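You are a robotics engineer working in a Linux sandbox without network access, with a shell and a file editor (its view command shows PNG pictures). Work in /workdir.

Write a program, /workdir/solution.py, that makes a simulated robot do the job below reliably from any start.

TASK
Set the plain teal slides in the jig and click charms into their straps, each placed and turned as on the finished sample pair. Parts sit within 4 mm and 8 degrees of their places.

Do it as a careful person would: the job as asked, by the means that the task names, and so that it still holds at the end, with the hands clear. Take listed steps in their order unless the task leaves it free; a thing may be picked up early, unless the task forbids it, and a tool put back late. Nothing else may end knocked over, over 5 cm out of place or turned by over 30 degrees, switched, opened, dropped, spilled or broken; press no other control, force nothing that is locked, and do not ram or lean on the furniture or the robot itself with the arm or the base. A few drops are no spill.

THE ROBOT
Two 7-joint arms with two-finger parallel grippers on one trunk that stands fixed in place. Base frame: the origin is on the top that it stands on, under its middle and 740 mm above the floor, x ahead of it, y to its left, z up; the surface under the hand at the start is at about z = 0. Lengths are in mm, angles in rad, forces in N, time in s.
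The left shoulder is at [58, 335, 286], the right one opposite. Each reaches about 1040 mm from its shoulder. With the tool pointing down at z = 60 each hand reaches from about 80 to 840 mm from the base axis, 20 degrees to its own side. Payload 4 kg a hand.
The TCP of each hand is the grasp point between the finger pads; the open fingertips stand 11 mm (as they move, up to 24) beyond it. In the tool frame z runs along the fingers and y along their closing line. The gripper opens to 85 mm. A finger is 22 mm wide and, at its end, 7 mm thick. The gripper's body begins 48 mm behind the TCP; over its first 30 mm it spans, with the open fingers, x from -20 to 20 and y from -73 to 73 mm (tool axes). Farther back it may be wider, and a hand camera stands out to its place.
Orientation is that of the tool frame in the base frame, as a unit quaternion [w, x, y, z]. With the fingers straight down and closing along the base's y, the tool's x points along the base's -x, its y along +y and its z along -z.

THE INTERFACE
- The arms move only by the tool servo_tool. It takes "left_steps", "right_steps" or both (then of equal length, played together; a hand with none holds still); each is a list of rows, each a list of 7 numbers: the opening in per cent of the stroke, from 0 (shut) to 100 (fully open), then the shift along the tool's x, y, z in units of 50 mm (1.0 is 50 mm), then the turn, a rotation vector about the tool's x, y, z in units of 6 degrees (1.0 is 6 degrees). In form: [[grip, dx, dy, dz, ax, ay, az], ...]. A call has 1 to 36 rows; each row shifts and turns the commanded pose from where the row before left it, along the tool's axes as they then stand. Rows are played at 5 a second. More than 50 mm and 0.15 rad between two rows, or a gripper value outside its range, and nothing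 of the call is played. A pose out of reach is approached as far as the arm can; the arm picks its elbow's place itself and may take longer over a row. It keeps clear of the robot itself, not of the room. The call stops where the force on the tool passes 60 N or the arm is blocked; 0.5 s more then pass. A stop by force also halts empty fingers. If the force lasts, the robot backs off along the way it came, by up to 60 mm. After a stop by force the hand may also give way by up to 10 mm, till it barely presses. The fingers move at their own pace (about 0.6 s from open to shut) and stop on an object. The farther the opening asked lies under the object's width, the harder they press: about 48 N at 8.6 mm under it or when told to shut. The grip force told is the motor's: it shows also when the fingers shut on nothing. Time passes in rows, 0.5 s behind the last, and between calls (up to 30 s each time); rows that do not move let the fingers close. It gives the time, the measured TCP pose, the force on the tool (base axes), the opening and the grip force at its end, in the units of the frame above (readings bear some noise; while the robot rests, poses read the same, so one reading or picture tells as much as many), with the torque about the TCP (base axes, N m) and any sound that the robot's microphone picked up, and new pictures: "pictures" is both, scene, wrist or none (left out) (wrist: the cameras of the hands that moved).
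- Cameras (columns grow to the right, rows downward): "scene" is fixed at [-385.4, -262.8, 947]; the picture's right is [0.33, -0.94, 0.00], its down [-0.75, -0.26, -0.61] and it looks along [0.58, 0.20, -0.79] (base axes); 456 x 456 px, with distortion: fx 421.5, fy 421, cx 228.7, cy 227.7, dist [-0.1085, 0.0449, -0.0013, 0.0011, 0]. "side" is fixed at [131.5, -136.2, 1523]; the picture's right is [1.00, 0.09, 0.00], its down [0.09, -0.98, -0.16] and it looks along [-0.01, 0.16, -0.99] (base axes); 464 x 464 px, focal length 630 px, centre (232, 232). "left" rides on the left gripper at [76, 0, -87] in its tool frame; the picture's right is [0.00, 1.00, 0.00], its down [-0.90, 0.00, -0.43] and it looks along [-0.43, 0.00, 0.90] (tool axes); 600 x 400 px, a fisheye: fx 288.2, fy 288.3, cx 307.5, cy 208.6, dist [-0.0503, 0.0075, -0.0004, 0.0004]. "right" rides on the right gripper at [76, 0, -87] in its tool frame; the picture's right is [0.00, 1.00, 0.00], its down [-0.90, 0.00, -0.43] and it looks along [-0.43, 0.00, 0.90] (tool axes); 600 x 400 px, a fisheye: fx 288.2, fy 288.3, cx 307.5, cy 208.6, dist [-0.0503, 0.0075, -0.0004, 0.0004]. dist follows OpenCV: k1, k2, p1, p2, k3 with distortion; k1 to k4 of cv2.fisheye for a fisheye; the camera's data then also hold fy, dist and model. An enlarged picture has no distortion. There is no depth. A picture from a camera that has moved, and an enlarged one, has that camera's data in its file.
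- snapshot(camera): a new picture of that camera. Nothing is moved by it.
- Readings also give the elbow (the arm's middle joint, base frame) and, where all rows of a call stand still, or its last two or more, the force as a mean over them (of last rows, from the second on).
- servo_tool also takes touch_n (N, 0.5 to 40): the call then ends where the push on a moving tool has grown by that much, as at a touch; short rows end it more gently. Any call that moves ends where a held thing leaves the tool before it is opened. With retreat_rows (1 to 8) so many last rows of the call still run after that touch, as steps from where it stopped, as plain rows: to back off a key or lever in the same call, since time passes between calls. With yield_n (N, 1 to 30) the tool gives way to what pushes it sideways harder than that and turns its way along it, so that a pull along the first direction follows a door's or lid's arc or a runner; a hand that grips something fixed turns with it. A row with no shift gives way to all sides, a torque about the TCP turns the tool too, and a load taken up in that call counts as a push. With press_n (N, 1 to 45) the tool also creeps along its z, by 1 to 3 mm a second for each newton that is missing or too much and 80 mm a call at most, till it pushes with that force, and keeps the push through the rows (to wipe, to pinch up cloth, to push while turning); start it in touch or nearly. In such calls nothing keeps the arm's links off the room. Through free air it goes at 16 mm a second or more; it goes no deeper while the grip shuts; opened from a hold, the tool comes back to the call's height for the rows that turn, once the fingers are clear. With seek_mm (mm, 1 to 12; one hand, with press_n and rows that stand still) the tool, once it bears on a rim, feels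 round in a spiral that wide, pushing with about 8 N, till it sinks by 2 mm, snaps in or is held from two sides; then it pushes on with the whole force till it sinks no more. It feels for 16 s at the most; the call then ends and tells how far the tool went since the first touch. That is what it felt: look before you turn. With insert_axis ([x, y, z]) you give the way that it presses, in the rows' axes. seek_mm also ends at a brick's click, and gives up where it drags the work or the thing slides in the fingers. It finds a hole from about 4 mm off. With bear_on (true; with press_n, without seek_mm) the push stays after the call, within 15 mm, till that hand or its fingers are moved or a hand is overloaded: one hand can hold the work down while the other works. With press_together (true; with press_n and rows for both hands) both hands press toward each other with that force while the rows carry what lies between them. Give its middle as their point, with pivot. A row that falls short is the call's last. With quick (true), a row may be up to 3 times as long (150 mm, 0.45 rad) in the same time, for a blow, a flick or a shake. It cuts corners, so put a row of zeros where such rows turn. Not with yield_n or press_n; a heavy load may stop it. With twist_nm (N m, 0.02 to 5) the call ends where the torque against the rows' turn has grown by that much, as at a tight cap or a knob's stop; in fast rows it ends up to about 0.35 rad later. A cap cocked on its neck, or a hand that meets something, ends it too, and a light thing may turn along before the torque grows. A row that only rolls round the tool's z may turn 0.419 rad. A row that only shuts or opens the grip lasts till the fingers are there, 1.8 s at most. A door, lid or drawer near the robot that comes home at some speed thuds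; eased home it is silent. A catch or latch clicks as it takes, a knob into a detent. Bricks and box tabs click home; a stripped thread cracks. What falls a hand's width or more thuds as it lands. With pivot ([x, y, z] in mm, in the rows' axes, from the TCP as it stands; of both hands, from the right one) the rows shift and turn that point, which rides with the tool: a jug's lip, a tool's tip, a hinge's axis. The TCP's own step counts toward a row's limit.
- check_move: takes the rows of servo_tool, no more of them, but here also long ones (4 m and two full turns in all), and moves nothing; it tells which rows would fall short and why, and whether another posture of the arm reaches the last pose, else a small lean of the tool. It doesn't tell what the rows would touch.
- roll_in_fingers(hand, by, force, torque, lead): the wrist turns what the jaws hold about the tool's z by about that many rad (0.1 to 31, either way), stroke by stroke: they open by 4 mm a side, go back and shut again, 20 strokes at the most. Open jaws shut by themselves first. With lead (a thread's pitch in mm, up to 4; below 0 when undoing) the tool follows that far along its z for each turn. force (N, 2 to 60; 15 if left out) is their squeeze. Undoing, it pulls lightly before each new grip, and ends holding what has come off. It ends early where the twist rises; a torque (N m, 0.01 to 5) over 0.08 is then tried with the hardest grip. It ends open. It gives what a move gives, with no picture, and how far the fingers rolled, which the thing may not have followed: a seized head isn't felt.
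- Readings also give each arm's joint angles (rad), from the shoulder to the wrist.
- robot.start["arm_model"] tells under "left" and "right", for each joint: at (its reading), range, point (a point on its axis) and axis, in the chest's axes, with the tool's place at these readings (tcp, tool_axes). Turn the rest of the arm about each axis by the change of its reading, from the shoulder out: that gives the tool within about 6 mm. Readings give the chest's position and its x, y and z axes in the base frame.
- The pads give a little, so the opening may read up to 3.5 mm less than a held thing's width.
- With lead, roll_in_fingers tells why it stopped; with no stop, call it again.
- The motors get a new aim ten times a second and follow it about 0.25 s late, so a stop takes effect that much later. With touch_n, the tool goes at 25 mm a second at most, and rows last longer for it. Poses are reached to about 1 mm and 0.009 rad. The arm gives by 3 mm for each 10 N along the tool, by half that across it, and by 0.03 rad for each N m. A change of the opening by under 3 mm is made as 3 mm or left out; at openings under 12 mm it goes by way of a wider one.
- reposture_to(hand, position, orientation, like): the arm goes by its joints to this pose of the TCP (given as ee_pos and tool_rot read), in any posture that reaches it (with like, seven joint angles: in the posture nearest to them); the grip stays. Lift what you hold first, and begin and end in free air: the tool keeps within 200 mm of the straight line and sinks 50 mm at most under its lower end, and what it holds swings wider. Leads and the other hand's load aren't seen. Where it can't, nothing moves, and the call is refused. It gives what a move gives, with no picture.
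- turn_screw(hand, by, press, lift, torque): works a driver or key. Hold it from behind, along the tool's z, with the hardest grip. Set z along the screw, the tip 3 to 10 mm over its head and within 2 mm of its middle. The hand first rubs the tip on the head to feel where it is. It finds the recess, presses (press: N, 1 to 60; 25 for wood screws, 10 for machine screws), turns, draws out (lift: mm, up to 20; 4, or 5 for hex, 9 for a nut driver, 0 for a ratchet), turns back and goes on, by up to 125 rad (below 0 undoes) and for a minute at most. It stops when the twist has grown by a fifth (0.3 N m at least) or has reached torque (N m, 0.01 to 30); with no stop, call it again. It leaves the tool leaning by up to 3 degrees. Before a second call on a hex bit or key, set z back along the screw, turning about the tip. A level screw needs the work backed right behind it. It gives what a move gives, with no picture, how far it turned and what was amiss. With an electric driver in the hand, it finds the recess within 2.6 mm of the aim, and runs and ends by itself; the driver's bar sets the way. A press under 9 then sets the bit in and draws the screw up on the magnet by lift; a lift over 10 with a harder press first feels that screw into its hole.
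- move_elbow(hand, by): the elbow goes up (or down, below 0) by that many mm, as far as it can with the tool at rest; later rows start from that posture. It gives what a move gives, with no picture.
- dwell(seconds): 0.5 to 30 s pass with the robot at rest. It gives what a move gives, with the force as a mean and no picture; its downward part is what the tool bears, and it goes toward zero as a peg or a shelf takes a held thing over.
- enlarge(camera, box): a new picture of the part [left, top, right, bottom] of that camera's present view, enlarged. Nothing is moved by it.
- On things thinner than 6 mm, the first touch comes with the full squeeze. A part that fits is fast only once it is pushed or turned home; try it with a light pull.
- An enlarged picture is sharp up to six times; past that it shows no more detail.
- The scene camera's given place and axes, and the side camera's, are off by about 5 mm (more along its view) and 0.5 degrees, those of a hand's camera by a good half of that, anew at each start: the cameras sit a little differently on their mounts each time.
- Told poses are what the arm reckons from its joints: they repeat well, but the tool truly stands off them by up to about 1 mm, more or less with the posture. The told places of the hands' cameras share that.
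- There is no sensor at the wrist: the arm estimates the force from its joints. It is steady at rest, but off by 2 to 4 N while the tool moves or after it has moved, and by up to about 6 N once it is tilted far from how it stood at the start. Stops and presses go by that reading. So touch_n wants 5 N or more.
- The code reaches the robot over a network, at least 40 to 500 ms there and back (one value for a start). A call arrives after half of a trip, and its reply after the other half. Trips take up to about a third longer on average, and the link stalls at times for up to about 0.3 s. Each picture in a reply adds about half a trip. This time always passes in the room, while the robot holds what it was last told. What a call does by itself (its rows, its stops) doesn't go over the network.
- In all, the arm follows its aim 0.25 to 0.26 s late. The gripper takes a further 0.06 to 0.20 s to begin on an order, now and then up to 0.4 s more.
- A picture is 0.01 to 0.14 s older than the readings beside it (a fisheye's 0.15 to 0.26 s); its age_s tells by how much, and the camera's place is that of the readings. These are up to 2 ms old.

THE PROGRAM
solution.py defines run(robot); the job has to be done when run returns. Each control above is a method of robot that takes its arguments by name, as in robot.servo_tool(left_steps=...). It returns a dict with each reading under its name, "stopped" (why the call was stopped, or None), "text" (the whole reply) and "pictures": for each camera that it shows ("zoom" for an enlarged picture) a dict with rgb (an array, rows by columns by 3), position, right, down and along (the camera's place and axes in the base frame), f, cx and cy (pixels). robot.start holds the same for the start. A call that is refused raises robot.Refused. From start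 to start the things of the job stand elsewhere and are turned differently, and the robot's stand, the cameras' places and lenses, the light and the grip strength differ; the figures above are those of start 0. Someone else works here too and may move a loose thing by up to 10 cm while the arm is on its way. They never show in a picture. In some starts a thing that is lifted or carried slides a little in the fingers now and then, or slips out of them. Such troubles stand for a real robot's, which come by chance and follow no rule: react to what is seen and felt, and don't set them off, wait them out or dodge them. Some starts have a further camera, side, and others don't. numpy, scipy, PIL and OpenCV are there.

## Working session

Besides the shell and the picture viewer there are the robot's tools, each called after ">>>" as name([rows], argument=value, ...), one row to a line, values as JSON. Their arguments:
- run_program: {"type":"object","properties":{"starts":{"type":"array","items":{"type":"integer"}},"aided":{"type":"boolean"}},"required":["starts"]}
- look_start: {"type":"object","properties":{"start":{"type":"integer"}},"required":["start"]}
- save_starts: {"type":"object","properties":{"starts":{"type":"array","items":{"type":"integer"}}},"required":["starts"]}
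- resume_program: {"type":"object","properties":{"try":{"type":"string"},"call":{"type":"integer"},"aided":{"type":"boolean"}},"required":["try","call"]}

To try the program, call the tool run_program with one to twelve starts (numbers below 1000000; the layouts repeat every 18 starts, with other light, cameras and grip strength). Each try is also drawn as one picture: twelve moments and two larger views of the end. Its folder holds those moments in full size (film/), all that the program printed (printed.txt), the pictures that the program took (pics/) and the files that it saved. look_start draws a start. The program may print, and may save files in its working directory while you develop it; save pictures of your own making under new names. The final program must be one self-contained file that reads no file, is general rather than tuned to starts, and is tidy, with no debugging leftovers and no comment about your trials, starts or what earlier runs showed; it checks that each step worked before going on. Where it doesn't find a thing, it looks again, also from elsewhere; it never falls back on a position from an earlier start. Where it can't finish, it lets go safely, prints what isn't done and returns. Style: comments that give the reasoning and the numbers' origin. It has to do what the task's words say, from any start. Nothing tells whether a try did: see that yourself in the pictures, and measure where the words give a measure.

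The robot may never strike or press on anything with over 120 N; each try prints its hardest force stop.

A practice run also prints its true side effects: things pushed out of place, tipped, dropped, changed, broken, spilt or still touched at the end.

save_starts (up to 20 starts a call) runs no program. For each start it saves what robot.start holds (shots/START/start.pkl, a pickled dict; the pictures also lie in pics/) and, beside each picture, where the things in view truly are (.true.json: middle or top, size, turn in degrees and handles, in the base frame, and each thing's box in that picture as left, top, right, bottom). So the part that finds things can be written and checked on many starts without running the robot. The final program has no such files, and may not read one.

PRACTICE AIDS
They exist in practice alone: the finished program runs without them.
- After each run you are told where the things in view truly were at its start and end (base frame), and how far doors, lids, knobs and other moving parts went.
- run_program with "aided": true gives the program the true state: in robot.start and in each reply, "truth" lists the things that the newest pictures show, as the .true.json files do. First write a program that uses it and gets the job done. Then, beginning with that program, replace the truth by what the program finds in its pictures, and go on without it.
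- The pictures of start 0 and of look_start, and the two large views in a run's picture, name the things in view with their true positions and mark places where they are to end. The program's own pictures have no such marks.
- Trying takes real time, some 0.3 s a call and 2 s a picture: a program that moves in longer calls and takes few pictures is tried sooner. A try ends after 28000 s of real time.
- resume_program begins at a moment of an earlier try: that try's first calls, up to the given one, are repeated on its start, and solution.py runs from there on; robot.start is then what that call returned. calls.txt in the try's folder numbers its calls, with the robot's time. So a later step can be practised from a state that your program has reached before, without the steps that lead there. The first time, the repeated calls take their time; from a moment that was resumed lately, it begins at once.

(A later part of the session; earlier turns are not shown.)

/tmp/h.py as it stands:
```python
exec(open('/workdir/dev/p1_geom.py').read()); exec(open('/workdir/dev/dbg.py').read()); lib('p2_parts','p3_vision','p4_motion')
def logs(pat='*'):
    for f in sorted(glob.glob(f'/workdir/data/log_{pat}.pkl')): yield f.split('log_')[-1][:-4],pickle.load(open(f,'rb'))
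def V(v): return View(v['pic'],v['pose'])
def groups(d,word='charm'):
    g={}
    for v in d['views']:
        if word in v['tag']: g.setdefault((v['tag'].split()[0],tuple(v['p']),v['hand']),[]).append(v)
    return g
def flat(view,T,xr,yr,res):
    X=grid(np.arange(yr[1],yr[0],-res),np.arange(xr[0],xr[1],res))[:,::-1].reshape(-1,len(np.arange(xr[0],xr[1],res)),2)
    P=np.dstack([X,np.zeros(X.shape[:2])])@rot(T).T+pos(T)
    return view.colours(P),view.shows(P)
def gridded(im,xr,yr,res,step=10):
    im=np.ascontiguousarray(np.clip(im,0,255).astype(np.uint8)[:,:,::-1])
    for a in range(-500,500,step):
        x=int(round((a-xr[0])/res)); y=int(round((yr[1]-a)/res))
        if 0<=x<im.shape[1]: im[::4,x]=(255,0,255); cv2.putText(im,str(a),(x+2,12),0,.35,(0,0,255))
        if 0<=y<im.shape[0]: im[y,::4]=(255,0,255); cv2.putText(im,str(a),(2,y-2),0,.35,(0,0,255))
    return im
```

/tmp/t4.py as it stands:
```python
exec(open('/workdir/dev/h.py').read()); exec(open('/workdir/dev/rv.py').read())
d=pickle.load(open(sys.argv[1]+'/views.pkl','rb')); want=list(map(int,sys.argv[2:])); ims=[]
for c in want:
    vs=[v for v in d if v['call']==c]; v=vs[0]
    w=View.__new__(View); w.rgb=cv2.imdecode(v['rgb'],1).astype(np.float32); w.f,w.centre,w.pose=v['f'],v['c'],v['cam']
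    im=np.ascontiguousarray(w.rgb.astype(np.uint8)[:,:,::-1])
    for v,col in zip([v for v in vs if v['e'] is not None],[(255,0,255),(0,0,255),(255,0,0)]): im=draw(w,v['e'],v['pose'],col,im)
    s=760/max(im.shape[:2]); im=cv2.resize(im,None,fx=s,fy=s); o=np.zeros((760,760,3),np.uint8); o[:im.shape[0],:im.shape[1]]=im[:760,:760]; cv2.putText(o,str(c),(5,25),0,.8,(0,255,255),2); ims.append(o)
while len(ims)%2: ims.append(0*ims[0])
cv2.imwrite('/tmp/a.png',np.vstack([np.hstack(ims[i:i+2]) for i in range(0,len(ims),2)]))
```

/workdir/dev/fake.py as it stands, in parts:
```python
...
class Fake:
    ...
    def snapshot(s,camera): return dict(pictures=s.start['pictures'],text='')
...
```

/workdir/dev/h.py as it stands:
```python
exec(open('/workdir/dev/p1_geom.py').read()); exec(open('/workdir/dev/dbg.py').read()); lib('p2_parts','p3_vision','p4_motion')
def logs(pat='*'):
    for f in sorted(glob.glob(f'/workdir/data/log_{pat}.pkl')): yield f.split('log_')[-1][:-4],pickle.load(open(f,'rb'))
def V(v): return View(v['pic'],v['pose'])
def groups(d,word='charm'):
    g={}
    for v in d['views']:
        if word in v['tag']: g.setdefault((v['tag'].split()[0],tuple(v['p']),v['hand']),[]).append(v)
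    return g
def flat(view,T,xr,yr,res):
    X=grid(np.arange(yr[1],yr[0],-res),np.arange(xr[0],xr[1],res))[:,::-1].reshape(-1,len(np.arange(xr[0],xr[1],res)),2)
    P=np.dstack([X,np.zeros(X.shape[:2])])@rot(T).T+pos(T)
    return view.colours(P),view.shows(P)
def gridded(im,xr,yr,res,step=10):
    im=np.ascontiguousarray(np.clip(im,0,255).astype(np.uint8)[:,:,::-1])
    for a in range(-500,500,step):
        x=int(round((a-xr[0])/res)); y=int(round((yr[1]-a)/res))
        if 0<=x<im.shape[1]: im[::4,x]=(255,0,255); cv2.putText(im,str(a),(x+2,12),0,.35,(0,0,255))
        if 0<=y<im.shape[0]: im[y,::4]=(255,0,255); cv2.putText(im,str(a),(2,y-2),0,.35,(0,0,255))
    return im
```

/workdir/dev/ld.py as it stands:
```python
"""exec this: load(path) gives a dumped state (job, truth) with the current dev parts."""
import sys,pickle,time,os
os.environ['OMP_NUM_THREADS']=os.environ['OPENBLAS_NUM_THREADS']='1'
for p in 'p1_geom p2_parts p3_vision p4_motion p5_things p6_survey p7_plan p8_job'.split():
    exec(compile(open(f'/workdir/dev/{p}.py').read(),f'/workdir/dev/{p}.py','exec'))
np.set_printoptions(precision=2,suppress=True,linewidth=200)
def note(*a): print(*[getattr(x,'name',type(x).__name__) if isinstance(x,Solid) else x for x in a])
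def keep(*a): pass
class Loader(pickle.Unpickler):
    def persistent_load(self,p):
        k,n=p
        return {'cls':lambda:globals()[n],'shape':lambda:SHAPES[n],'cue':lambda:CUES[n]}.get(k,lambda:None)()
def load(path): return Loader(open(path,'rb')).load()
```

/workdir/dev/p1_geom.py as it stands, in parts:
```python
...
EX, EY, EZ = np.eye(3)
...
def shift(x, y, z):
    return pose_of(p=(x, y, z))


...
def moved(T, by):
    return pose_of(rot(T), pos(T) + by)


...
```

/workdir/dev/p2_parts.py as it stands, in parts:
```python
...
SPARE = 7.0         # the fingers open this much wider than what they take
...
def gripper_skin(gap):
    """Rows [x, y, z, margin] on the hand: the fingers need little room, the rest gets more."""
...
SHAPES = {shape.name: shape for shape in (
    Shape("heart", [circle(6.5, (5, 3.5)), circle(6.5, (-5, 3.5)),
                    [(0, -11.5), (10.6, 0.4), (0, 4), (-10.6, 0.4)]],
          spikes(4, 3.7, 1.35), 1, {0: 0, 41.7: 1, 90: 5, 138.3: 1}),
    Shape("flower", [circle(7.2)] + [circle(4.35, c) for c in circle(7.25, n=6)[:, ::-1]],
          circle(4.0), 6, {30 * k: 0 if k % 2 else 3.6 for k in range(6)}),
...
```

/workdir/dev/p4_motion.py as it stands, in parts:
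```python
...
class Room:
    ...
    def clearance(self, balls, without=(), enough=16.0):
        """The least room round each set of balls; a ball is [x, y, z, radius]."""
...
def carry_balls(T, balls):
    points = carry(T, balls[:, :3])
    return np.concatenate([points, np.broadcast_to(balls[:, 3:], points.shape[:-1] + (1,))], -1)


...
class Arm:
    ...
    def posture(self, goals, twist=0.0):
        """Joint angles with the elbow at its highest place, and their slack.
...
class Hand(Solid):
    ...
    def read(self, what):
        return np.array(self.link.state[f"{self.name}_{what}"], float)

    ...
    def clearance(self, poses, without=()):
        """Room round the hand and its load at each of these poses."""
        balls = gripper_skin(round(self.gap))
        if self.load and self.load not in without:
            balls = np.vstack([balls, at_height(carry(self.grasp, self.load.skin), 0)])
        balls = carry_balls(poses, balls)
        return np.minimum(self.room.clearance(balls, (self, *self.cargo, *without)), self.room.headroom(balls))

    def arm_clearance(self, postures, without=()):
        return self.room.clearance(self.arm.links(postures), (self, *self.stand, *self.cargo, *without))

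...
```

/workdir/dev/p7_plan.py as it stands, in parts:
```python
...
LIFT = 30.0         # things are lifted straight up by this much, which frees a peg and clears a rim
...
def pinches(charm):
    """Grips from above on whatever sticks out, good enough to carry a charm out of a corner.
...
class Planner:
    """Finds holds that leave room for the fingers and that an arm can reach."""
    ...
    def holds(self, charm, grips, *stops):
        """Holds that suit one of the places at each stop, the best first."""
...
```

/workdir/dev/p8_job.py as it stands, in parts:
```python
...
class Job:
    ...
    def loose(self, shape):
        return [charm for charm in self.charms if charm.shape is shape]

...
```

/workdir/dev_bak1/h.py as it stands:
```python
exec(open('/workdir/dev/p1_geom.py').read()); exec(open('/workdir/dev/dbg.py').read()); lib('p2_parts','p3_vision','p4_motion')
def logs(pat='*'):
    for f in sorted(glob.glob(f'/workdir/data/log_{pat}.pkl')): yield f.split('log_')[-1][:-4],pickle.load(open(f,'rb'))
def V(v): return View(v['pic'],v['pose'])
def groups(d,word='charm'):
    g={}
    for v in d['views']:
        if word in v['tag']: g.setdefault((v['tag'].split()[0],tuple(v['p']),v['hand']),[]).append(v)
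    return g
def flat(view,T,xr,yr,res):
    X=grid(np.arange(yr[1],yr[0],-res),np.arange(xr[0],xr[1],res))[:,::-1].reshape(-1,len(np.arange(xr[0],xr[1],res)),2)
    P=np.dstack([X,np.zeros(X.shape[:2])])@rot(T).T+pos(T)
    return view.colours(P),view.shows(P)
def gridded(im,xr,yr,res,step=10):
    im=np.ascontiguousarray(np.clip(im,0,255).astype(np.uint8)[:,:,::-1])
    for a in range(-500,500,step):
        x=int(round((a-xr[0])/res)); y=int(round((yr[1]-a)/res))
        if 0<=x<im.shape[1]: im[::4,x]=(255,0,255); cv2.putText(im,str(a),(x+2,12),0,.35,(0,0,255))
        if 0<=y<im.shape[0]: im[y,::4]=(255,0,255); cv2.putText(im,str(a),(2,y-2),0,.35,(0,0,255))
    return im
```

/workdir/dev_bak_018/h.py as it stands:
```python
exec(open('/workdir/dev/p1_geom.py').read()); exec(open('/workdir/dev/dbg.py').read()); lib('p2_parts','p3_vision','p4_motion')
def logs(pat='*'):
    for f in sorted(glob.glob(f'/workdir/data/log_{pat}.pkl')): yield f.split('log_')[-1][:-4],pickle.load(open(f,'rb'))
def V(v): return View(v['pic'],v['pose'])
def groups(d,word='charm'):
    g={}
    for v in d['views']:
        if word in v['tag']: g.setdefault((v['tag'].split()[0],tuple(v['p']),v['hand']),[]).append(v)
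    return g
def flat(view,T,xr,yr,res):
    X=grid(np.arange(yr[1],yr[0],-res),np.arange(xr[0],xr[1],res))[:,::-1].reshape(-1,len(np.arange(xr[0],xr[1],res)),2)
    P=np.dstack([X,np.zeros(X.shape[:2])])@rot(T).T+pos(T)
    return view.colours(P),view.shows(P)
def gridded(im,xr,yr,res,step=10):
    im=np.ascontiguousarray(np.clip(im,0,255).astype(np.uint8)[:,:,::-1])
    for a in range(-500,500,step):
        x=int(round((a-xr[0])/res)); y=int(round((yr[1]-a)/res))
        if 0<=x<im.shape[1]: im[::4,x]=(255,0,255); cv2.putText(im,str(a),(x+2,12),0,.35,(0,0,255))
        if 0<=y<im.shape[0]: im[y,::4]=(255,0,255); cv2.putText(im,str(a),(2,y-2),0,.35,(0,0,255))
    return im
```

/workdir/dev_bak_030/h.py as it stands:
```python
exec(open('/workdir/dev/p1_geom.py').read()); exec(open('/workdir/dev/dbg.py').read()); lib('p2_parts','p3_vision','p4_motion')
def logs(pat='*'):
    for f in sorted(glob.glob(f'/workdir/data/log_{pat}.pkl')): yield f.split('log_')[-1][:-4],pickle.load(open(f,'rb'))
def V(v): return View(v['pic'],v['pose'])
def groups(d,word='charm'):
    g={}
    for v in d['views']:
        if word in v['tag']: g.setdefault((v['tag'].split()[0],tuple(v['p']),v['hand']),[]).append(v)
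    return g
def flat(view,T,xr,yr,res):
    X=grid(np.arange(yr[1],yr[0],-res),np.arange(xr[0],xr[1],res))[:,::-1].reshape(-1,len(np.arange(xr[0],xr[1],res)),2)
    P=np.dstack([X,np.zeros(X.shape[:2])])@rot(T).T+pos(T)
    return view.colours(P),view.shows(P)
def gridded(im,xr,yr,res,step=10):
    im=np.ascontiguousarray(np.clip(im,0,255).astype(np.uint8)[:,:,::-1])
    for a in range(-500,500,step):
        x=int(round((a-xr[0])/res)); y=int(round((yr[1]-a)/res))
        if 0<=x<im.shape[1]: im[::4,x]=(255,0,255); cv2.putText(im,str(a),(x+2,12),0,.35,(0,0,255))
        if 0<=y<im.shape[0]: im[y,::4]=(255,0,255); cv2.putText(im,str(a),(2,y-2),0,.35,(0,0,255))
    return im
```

```bash
cd /workdir && sed -n '/plan: relocate/,$p' runs/039_start102/printed.txt | sed -n '18,40p' | cut -c1-200; sed -n 262,290p runs/039_start102/calls.txt; cat > /tmp/s1.py <<'E'
exec(open('/workdir/dev/ld.py').read())
S=load('/workdir/runs/039_start102/state_401_recover.pkl'); job=S['job']; P=job.planner; room=job.room
star=job.loose(SHAPES['star'])[0]; print(star.pose, room.fence, room.found)
for h in job.hands: print(h.name,h.arm.shoulder,h.q,h.parked)
_f=Planner.feasible
def feasible(self,found,thing):
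    n=0; 
    for hold in found:
        tools = np.array(hold.places) @ hold.pose
        way_in = np.concatenate([tools, tools @ shift(0, 0, -thing.STANDOFF)])
        skin = carry_balls(way_in, gripper_skin(round(hold.width + SPARE)))
        c=self.room.clearance(skin, (thing, *thing.riders, *self.hands), 1.0).min()
        if c>0:
            w=np.concatenate([way_in, moved(tools, LIFT * EZ)]); out=[]
            for h in self.hands:
                q,sl=h.arm.posture(w); out.append((sl.min().round(2),h.arm_clearance(q,self.hands).min().round(),q[0].round(2)))
            if out[1][0]>-0.3 or out[0][0]>0: print(tools[0,:3,2].round(2),tools[0,:3,0].round(1),out[0][:2],out[1])
    print(len(found))
    return _f(self,found,thing)
Planner.feasible=feasible
t=time.time(); print(P.holds(star,pinches(star),[star.pose])[:1],time.time()-t)
E
python /tmp/s1.py
```

```text
 248   468 offset 1.1 0.8
 253   476 press 20 [ 0.3 -0.1 -0.7] [-3.8  4.4 19.1] 0
 254   478   > servo_tool None ['heard: snap']
 254   478 press 28 [ 0.3 -0.1 -1.8] [-5.7  7.6 28.5] 1
 255   480 ===== the heart charm on the right slide
 255   480 plan: relocate
 255   480 take heart charm left 1.1 lean 20.0 width 24.2
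 260   494 refit heart charm [-0.8 -0.1  0.1] [ 0.7 -0.7 -0.4] 0.94 161 [0 0]
 263   499 shut 0.59 23.1 43.6
 275   523   > servo_tool stopped in row 11 (left hand): the arm was blocked (upper arm on something outside); the commanded pose is now the measured one []
 279   532 inspect left [290.6  59.8   0. ] 170
 285   541 charm heart [294.  60.  10.] 0.87 [290.   60.    7.1] [ 0.7 -0.   0.7]
 285   541 plan: direct to right slide
 285   541 take heart charm left 0.77 lean 45.0 width 23.0
 290   557 refit heart charm [-0.3  0.2 -0. ] [ 0.6 -1.  -0.1] 0.88 149 [0 0]
 293   562 shut 0.58 22.4 44.0
 298   568 refit heart charm [-0.7  0.4  0.1] [ 0.5 -0.1 11.6] 0.85 117 [0 0]
 299   568 refit right slide [-1.2 -0.8 -0. ] [0.  0.  0.2] 0.9 104 [0 0]
 301   572 insert short 1.56 [0.1 0.3 4.5] [0. 0. 0.]
 304   576 refit heart charm [ 0.3  0.1 -0.2] [ 0.1 -0.5  0.1] 0.99 149 [0 0]
 304   576 offset 1.0 0.5
 309   583 press 20 [ 0.8 -1.1 -0.8] [-1.9  4.1 19.8] 0
 310   585   > servo_tool None ['heard: snap']
262 497.3 s servo_tool
263 499.1 s servo_tool
264 500.8 s servo_tool
265 501.4 s check_move
266 506.5 s servo_tool
267 508.8 s move_elbow
268 511.3 s servo_tool
269 512.9 s servo_tool
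270 514.4 s servo_tool
271 516.5 s servo_tool
272 516.8 s check_move
273 517.1 s check_move
274 517.4 s check_move
275 522.8 s servo_tool
276 523.3 s check_move
277 528.7 s servo_tool
278 531.6 s move_elbow
279 531.8 s enlarge
280 532.9 s check_move
281 538.7 s servo_tool
282 538.9 s enlarge
283 539.3 s check_move
284 541.1 s servo_tool
285 541.3 s enlarge
286 549.8 s servo_tool
287 550.1 s check_move
288 555.2 s servo_tool
289 556.6 s move_elbow
290 556.7 s enlarge
[[   0.97   -0.24    0.01   53.97]
 [   0.24    0.97   -0.02 -435.4 ]
 [  -0.      0.02    1.      8.12]
 [   0.      0.      0.      1.  ]] [[-300.   -592.4 ]
 [ 703.41  480.  ]] [[ -57.77 -552.76]
 [ 703.41  277.  ]]
left [ 59.87 329.89 285.8 ] [ 0.97  0.7  -0.18  1.12 -0.59  1.16  1.11] False
right [  59.73 -330.11  285.8 ] [-0.03  0.25 -0.06  0.6   0.03  1.8  -0.01] True
[ 0.64  0.   -0.77] [-0.8 -0.  -0.6] (np.float64(-1.0), np.float64(-51.0)) (np.float64(-0.02), np.float64(16.0), array([-2.69,  0.83,  0.  ,  2.55, -0.63,  0.5 ,  0.21]))
[ 0.64  0.   -0.77] [0.8 0.  0.6] (np.float64(-1.0), np.float64(-104.0)) (np.float64(-0.04), np.float64(16.0), array([-2.69,  0.83,  0.  ,  2.55, -0.63,  0.5 , -2.93]))
[ 0.63  0.11 -0.77] [-0.8 -0.1 -0.6] (np.float64(-1.0), np.float64(-587.0)) (np.float64(0.03), np.float64(16.0), array([-2.56,  0.81,  0.  ,  2.5 , -0.52,  0.55,  0.13]))
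[ 0.63  0.11 -0.77] [0.8 0.1 0.6] (np.float64(-1.0), np.float64(-618.0)) (np.float64(-0.08), np.float64(16.0), array([-2.56,  0.81,  0.  ,  2.5 , -0.52,  0.55, -3.01]))
[ 0.32  0.12 -0.94] [-0.9 -0.3 -0.3] (np.float64(-1.0), np.float64(-163.0)) (np.float64(-0.2), np.float64(9.0), array([-2.24,  0.62,  0.  ,  2.73, -1.12,  0.2 ,  0.58]))
[ 0.32  0.12 -0.94] [0.9 0.3 0.3] (np.float64(-1.0), np.float64(-186.0)) (np.float64(-0.2), np.float64(9.0), array([-2.24,  0.63,  0.  ,  2.73, -1.12,  0.2 , -2.56]))
[ 0.6   0.22 -0.77] [-0.7 -0.3 -0.6] (np.float64(-1.0), np.float64(-119.0)) (np.float64(0.08), np.float64(3.0), array([-2.43,  0.81,  0.  ,  2.45, -0.43,  0.59,  0.08]))
[ 0.6   0.22 -0.77] [0.7 0.3 0.6] (np.float64(-1.0), np.float64(-535.0)) (np.float64(-0.08), np.float64(3.0), array([-2.43,  0.81,  0.  ,  2.45, -0.43,  0.59, -3.06]))
[ 0.3   0.17 -0.94] [-0.8 -0.5 -0.3] (np.float64(-1.0), np.float64(-189.0)) (np.float64(-0.16), np.float64(-2.0), array([-2.14,  0.61,  0.  ,  2.69, -0.83,  0.22,  0.36]))
[ 0.3   0.17 -0.94] [0.8 0.5 0.3] (np.float64(-1.0), np.float64(-271.0)) (np.float64(-0.16), np.float64(-2.0), array([-2.14,  0.61,  0.  ,  2.69, -0.83,  0.22, -2.78]))
[ 0.56  0.32 -0.77] [-0.7 -0.4 -0.6] (np.float64(-1.0), np.float64(-387.0)) (np.float64(0.12), np.float64(-23.0), array([-2.3 ,  0.8 ,  0.  ,  2.41, -0.35,  0.63,  0.04]))
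[ 0.56  0.32 -0.77] [0.7 0.4 0.6] (np.float64(-1.0), np.float64(-447.0)) (np.float64(-0.07), np.float64(-23.0), array([-2.3 ,  0.8 ,  0.  ,  2.41, -0.35,  0.63, -3.1 ]))
[ 0.26  0.22 -0.94] [-0.7 -0.6 -0.3] (np.float64(-1.0), np.float64(-81.0)) (np.float64(-0.13), np.float64(-11.0), array([-2.05,  0.61,  0.  ,  2.66, -0.61,  0.23,  0.22]))
[ 0.26  0.22 -0.94] [0.7 0.6 0.3] (np.float64(-1.0), np.float64(-35.0)) (np.float64(-0.13), np.float64(-11.0), array([-2.05,  0.61,  0.  ,  2.66, -0.61,  0.23, -2.92]))
[ 0.49  0.41 -0.77] [0.6 0.5 0.6] (np.float64(-1.0), np.float64(-451.0)) (np.float64(-0.07), np.float64(-46.0), array([-2.18,  0.8 ,  0.  ,  2.38, -0.28,  0.66, -3.12]))
[ 0.22  0.26 -0.94] [-0.6 -0.7 -0.3] (np.float64(-1.0), np.float64(-77.0)) (np.float64(-0.11), np.float64(-19.0), array([-1.96,  0.6 ,  0.  ,  2.64, -0.44,  0.25,  0.13]))
[ 0.22  0.26 -0.94] [0.6 0.7 0.3] (np.float64(-1.0), np.float64(-76.0)) (np.float64(-0.11), np.float64(-19.0), array([-1.96,  0.6 ,  0.  ,  2.64, -0.44,  0.25, -3.01]))
[ 0.17  0.3  -0.94] [-0.5 -0.8 -0.3] (np.float64(-1.0), np.float64(-312.0)) (np.float64(-0.09), np.float64(-25.0), array([-1.87,  0.6 ,  0.  ,  2.63, -0.3 ,  0.27,  0.08]))
[ 0.06  0.34 -0.94] [-0.2 -0.9 -0.3] (np.float64(-1.0), np.float64(-91.0)) (np.float64(-0.08), np.float64(-33.0), array([-1.69,  0.6 ,  0.  ,  2.61, -0.06,  0.28,  0.02]))
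[ 0.    0.34 -0.94] [-0.  -0.9 -0.3] (np.float64(-1.0), np.float64(-605.0)) (np.float64(-0.08), np.float64(-35.0), array([-1.61,  0.6 ,  0.  ,  2.61,  0.04,  0.28, -0.  ]))
[-0.06  0.34 -0.94] [ 0.2 -0.9 -0.3] (np.float64(-1.0), np.float64(-194.0)) (np.float64(-0.08), np.float64(-35.0), array([-1.51,  0.6 ,  0.  ,  2.61,  0.14,  0.28, -0.02]))
[-0.12  0.32 -0.94] [ 0.3 -0.9 -0.3] (np.float64(-1.0), np.float64(-217.0)) (np.float64(-0.09), np.float64(-33.0), array([-1.42,  0.6 ,  0.  ,  2.62,  0.25,  0.27, -0.05]))
[-0.17  0.3  -0.94] [ 0.5 -0.8 -0.3] (np.float64(-1.0), np.float64(-584.0)) (np.float64(-0.11), np.float64(-29.0), array([-1.33,  0.6 ,  0.  ,  2.64,  0.38,  0.26, -0.1 ]))
[-0.17  0.3  -0.94] [-0.5  0.8  0.3] (np.float64(-1.0), np.float64(-585.0)) (np.float64(-0.11), np.float64(-29.0), array([-1.33,  0.6 ,  0.  ,  2.64,  0.38,  0.26,  3.04]))
[-0.22  0.26 -0.94] [ 0.6 -0.7 -0.3] (np.float64(-1.0), np.float64(-130.0)) (np.float64(-0.13), np.float64(-24.0), array([-1.24,  0.61,  0.  ,  2.66,  0.54,  0.24, -0.18]))
[-0.22  0.26 -0.94] [-0.6  0.7  0.3] (np.float64(-1.0), np.float64(-125.0)) (np.float64(-0.13), np.float64(-24.0), array([-1.24,  0.61,  0.  ,  2.66,  0.54,  0.24,  2.96]))
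[-0.26  0.22 -0.94] [ 0.7 -0.6 -0.3] (np.float64(-1.0), np.float64(-378.0)) (np.float64(-0.15), np.float64(-18.0), array([-1.15,  0.61,  0.  ,  2.68,  0.74,  0.22, -0.3 ]))
[-0.26  0.22 -0.94] [-0.7  0.6  0.3] (np.float64(-1.0), np.float64(-404.0)) (np.float64(-0.15), np.float64(-18.0), array([-1.15,  0.61,  0.  ,  2.68,  0.74,  0.22,  2.84]))
[-0.49  0.41 -0.77] [-0.6  0.5  0.6] (np.float64(-1.0), np.float64(-246.0)) (np.float64(-0.07), np.float64(-53.0), array([-1.  ,  0.8 ,  0.  ,  2.4 ,  0.33,  0.64,  3.11]))
[-0.3   0.17 -0.94] [ 0.8 -0.5 -0.3] (np.float64(-1.0), np.float64(-258.0)) (np.float64(-0.18), np.float64(-11.0), array([-1.06,  0.62,  0.  ,  2.71,  1.  ,  0.21, -0.48]))
[-0.3   0.17 -0.94] [-0.8  0.5  0.3] (np.float64(-1.0), np.float64(-311.0)) (np.float64(-0.18), np.float64(-12.0), array([-1.06,  0.62,  0.  ,  2.71,  1.  ,  0.21,  2.67]))
[-0.56  0.32 -0.77] [ 0.7 -0.4 -0.6] (np.float64(-1.0), np.float64(-378.0)) (np.float64(0.09), np.float64(-32.0), array([-0.88,  0.8 ,  0.  ,  2.43,  0.41,  0.61, -0.06]))
[-0.56  0.32 -0.77] [-0.7  0.4  0.6] (np.float64(-1.0), np.float64(-381.0)) (np.float64(-0.08), np.float64(-32.0), array([-0.88,  0.8 ,  0.  ,  2.43,  0.41,  0.61,  3.08]))
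[-0.32  0.12 -0.94] [ 0.9 -0.3 -0.3] (np.float64(-1.0), np.float64(-547.0)) (np.float64(-0.21), np.float64(-4.0), array([-0.97,  0.63,  0.  ,  2.74,  1.33,  0.21, -0.72]))
[-0.32  0.12 -0.94] [-0.9  0.3  0.3] (np.float64(-1.0), np.float64(-130.0)) (np.float64(-0.21), np.float64(-4.0), array([-0.98,  0.63,  0.  ,  2.74,  1.33,  0.21,  2.42]))
[-0.6   0.22 -0.77] [ 0.7 -0.3 -0.6] (np.float64(-1.0), np.float64(-173.0)) (np.float64(0.05), np.float64(-7.0), array([-0.76,  0.81,  0.  ,  2.48,  0.49,  0.57, -0.1 ]))
[-0.6   0.22 -0.77] [-0.7  0.3  0.6] (np.float64(-1.0), np.float64(-81.0)) (np.float64(-0.08), np.float64(-7.0), array([-0.76,  0.81,  0.  ,  2.48,  0.49,  0.57,  3.04]))
[-0.63  0.11 -0.77] [ 0.8 -0.1 -0.6] (np.float64(-1.0), np.float64(-269.0)) (np.float64(0.0), np.float64(16.0), array([-0.62,  0.82,  0.  ,  2.52,  0.59,  0.52, -0.18]))
[-0.63  0.11 -0.77] [-0.8  0.1  0.6] (np.float64(-1.0), np.float64(-228.0)) (np.float64(-0.06), np.float64(16.0), array([-0.62,  0.82,  0.  ,  2.52,  0.59,  0.52,  2.97]))
180
[] 2.138205051422119
```

```bash
cd /workdir && cat > solution.py <<'E'
def run(robot):
    s = robot.start
    for k in s:
        if k not in ('pictures', 'arm_model', 'truth'): print(k, s[k])
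    robot.snapshot(camera='scene'); robot.snapshot(camera='left')
    raise RuntimeError('probe only')
E
```

```text
(no output)
```

>>> resume_program(try="039_start102", call=275, aided=true)

```text
start 102: the program crashed; ended at 523 s after 2 calls; force stops 0; side effects: none; picture: runs/040_start102/film.png
truly, at the start (base frame, mm): plain teal left-foot slide middle [296.0, 173.0, 30.0], turned -90.0 degrees; plain teal right-foot slide middle [284.0, 38.0, 30.0], turned 83.0 degrees; star charm middle [78.0, -191.0, 9.0], turned -73.0 degrees; heart charm middle [15.0, -250.0, 8.0], turned 178.0 degrees; fish charm middle [121.0, -122.0, 7.0], turned 2.0 degrees; flower charm middle [235.0, -288.0, 9.0], turned 121.0 degrees; flower charm middle [438.0, -352.0, 9.0], turned 111.0 degrees; star charm middle [54.0, -438.0, 9.0], turned 158.0 degrees; heart charm middle [228.0, -479.0, 11.0], turned 68.0 degrees; fish charm middle [453.0, -478.0, 7.0], turned 79.0 degrees; finished left-foot sample middle [525.0, -102.0, 38.0], turned -90.0 degrees; cloud charm middle [365.0, -386.0, 15.0], turned -150.0 degrees; sample sign middle [534.0, -375.0, 46.0], turned -90.0 degrees; finished right-foot sample middle [525.0, -208.0, 38.0], turned -90.0 degrees; leaf charm middle [315.0, -335.0, 15.0], turned -75.0 degrees; charm rack middle [265.0, -360.0, 7.0], turned -90.0 degrees
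truly, at the end (base frame, mm): plain teal left-foot slide middle [259.0, -103.0, 39.0], turned -91.0 degrees; plain teal right-foot slide middle [258.0, -208.0, 39.0], turned -89.0 degrees; star charm middle [78.0, -191.0, 9.0], turned -73.0 degrees; heart charm middle [289.0, 60.0, 8.0], turned -94.0 degrees; fish charm middle [121.0, -122.0, 7.0], turned 2.0 degrees; flower charm middle [235.0, -288.0, 9.0], turned 121.0 degrees; flower charm middle [438.0, -352.0, 9.0], turned 111.0 degrees; star charm middle [54.0, -438.0, 9.0], turned 158.0 degrees; heart charm middle [309.0, -118.0, 70.0], turned -89.0 degrees; fish charm middle [453.0, -478.0, 7.0], turned 79.0 degrees; finished left-foot sample middle [525.0, -102.0, 38.0], turned -90.0 degrees; finished right-foot sample middle [525.0, -208.0, 38.0], turned -90.0 degrees; leaf charm middle [315.0, -335.0, 15.0], turned -75.0 degrees; charm rack middle [265.0, -360.0, 7.0], turned -90.0 degrees; cloud charm middle [365.0, -386.0, 15.0], turned -150.0 degrees
stopped stopped in row 11 (left hand): the arm was blocked (upper arm on something outside); the commanded pose is now the measured one
text clock: 522.8
left_ee_pos: [264.9, 30.3, 136.0]
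left_tool_rot: [0.112, 0.59, 0.757, -0.259]
left_force: [0.7, 0.3, 1.7]
left_ft_torque: [0.2, -0.05, 0.05]
left_finger_gap: 85.0
left_gripper_force: 0.0
left_joint angles: [-0.33, 0.73, -1.222, 2.311, -2.559, -0.3, 0.094]
left_elbow: [317.7, 428.0, 604.2]
right_ee_pos: [544.9, -330.2, 628.0]
right_tool_rot: [-0.064, 0.939, -0.241, 0.235]
right_force: [2.8, 0.3, 0.8]
right_ft_torque: [-0.02, 0.27, 0.2]
right_finger_gap: 12.9
right_gripper_force: 0.1
right_joint angles: [-0.038, 0.246, -0.054, 0.606, 0.014, 1.798, -0.508]
right_elbow: [162.1, -339.1, 693.9]
left joints allow a turn about the tool's z of: [3.84, -3.665]
the left upper arm leant on something, up to 20 N
chest position: [-0.2, -0.1, 285.8]
chest axes: [[1.0, 0.0, 0.0], [0.0, 1.0, 0.0], [0.0, 0.0, 1.0]]
stops so far: 1
stopped in row 11 (left hand): the arm was blocked (upper arm on something outside); the commanded pose is now the measured one
clock 522.8
left_ee_pos [264.9, 30.3, 136.0]
left_tool_rot [0.112, 0.59, 0.757, -0.259]
left_force [0.7, 0.3, 1.7]
left_ft_torque [0.2, -0.05, 0.05]
left_finger_gap 85.0
left_gripper_force 0.0
left_joint angles [-0.33, 0.73, -1.222, 2.311, -2.559, -0.3, 0.094]
left_elbow [317.7, 428.0, 604.2]
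right_ee_pos [544.9, -330.2, 628.0]
right_tool_rot [-0.064, 0.939, -0.241, 0.235]
right_force [2.8, 0.3, 0.8]
right_ft_torque [-0.02, 0.27, 0.2]
right_finger_gap 12.9
right_gripper_force 0.1
right_joint angles [-0.038, 0.246, -0.054, 0.606, 0.014, 1.798, -0.508]
right_elbow [162.1, -339.1, 693.9]
left joints allow a turn about the tool's z of [3.84, -3.665]
the left upper arm leant on something, up to 20 N 
chest position [-0.2, -0.1, 285.8]
chest axes [[1.0, 0.0, 0.0], [0.0, 1.0, 0.0], [0.0, 0.0, 1.0]]
stops so far 1
stopped in row 11 (left hand) the arm was blocked (upper arm on something outside); the commanded pose is now the measured one
Traceback (most recent call last):
  File "solution.py", line 6, in run
    raise RuntimeError('probe only')
RuntimeError: probe only
```

View /workdir/runs/040_start102/film.png

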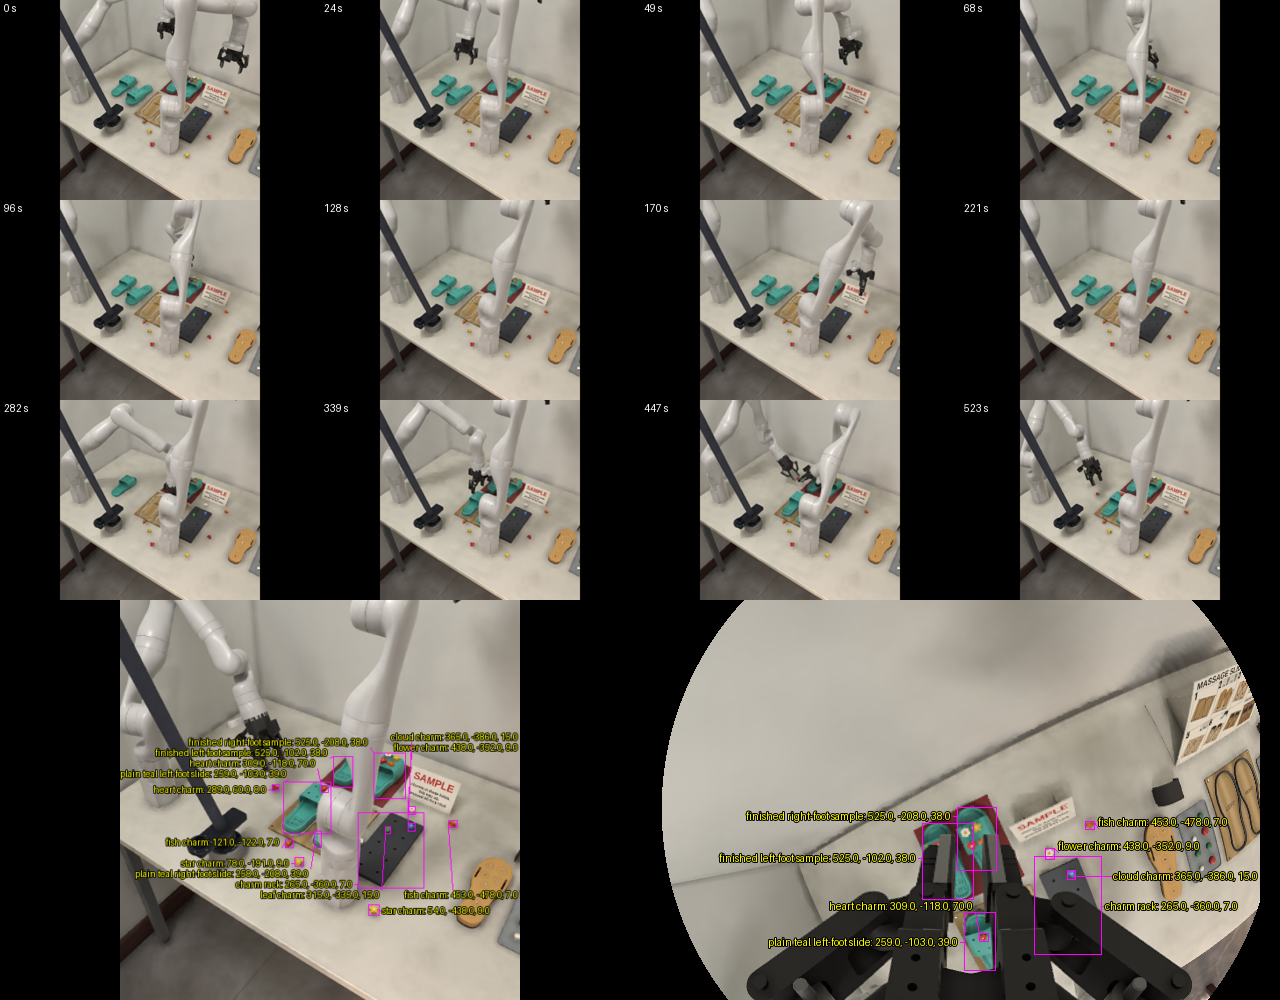

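```bash
cd /workdir; ls runs/040_start102 runs/040_start102/pics; grep -l "blocked\|leant" runs/*/printed.txt; grep -h "blocked\|leant" runs/*/printed.txt | cut -c1-200
```

```text
runs/040_start102:
calls.txt
film
film.png
pics
printed.txt
solution.py

runs/040_start102/pics:
317_scene.json
317_scene.png
318_left.json
318_left.png
runs/027_start9/printed.txt
runs/039_start102/printed.txt
runs/040_start102/printed.txt
 326   603   > servo_tool stopped in row 16 (right hand): the arm was blocked (hand on something outside); the commanded pose is now the measured one []
Setback: the right hand did not get there (stopped in row 16 (right hand): the arm was blocked (hand on something outside); the commanded pose is now the measured one).
 346   629   > servo_tool stopped in row 6 (right hand): the arm was blocked (hand on something outside); the commanded pose is now the measured one []
Setback: the right hand did not get there (stopped in row 6 (right hand): the arm was blocked (hand on something outside); the commanded pose is now the measured one).
 356   642   > servo_tool stopped in row 6 (right hand): the arm was blocked (hand on something outside); the commanded pose is now the measured one []
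Setback: the right hand did not get there (stopped in row 6 (right hand): the arm was blocked (hand on something outside); the commanded pose is now the measured one).
 275   523   > servo_tool stopped in row 11 (left hand): the arm was blocked (upper arm on something outside); the commanded pose is now the measured one []
stopped stopped in row 11 (left hand): the arm was blocked (upper arm on something outside); the commanded pose is now the measured one
the left upper arm leant on something, up to 20 N
stopped in row 11 (left hand): the arm was blocked (upper arm on something outside); the commanded pose is now the measured one
the left upper arm leant on something, up to 20 N 
stopped in row 11 (left hand) the arm was blocked (upper arm on something outside); the commanded pose is now the measured one
```

```bash
cd /workdir; ls -la runs/036_start*/views.pkl /tmp/t4.py; cat dev/rv.py | head -40; sed -n '/^ 469/,/^ 491/p' runs/036_start69/printed.txt | cut -c1-200
```

```text
-rw-r--r-- 1 agent agent      880 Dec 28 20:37 /tmp/t4.py
-rw-r--r-- 1 agent agent 27844964 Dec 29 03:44 runs/036_start66/views.pkl
-rw-r--r-- 1 agent agent 19443561 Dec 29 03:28 runs/036_start67/views.pkl
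-rw-r--r-- 1 agent agent 17396464 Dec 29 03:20 runs/036_start68/views.pkl
-rw-r--r-- 1 agent agent 30283161 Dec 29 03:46 runs/036_start69/views.pkl
-rw-r--r-- 1 agent agent 30675752 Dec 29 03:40 runs/036_start70/views.pkl
-rw-r--r-- 1 agent agent 31903783 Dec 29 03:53 runs/036_start71/views.pkl
-rw-r--r-- 1 agent agent 25276989 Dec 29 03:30 runs/036_start72/views.pkl
-rw-r--r-- 1 agent agent 26577699 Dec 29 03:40 runs/036_start75/views.pkl
-rw-r--r-- 1 agent agent  9366741 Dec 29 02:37 runs/036_start76/views.pkl
def run_views(path):
    out={}
    for v in pickle.load(open(path+'/views.pkl','rb')):
        w=View.__new__(View); w.rgb=cv2.imdecode(v['rgb'],1).astype(np.float32); w.f,w.centre,w.pose=v['f'],v['c'],v['cam']; out[v['call']]=w
    return out
 469   900 inspect left [500. 308.  30.] 141
 469   900 flat [499.  304.3  -0. ] 44.6 [0.7, 0.34, 0.32, 0.3]
 469   900 flat [498.9 304.3  -0. ] 44.6 [0.69, 0.36, 0.36, 0.3]
 469   900 refit left slide [-0.  0. -0.] [ 0. -0. -0.] 0.69 314 [ 1.4 -2.4]
 469   900 slide 1 False [498.9 304.3  -0. ] 44.56 [-0.  -0.  57.3]
 469   900 take left slide left -0.64 lean 0.0 width 70
 474   911 refit left slide [ 2.9 -0.8 -1.9] [ 0.  -0.2  0.2] 0.64 222 [ 1.4 -2.4]
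 478   922 shut 1.16 48.3 9.8
 482   926 refit left slide [-0.4  1.8 -1. ] [-0.1  0.7 -1.8] 0.09 46 [ 1.4 -2.4]
 482   926     thought [257.7  47.5  40.2]
 482   926     truth plain teal left-foot slide [258.0, 48.0, 72.0] -91.0 1
 482   926     truth finished left-foot sample [525.0, 48.0, 38.0] -90.0 0
Setback: the left slide is not where it was.
 491   942 inspect left [500.5 300.9  -0. ] 170
```

```bash
cd /workdir && cat /tmp/t4.py; python /tmp/t4.py runs/036_start69 474 482 433 319 2>&1 | tail -3
```

```text
exec(open('/workdir/dev/h.py').read()); exec(open('/workdir/dev/rv.py').read())
d=pickle.load(open(sys.argv[1]+'/views.pkl','rb')); want=list(map(int,sys.argv[2:])); ims=[]
for c in want:
    vs=[v for v in d if v['call']==c]; v=vs[0]
    w=View.__new__(View); w.rgb=cv2.imdecode(v['rgb'],1).astype(np.float32); w.f,w.centre,w.pose=v['f'],v['c'],v['cam']
    im=np.ascontiguousarray(w.rgb.astype(np.uint8)[:,:,::-1])
    for v,col in zip([v for v in vs if v['e'] is not None],[(255,0,255),(0,0,255),(255,0,0)]): im=draw(w,v['e'],v['pose'],col,im)
    s=760/max(im.shape[:2]); im=cv2.resize(im,None,fx=s,fy=s); o=np.zeros((760,760,3),np.uint8); o[:im.shape[0],:im.shape[1]]=im[:760,:760]; cv2.putText(o,str(c),(5,25),0,.8,(0,255,255),2); ims.append(o)
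while len(ims)%2: ims.append(0*ims[0])
cv2.imwrite('/tmp/a.png',np.vstack([np.hstack(ims[i:i+2]) for i in range(0,len(ims),2)]))
```

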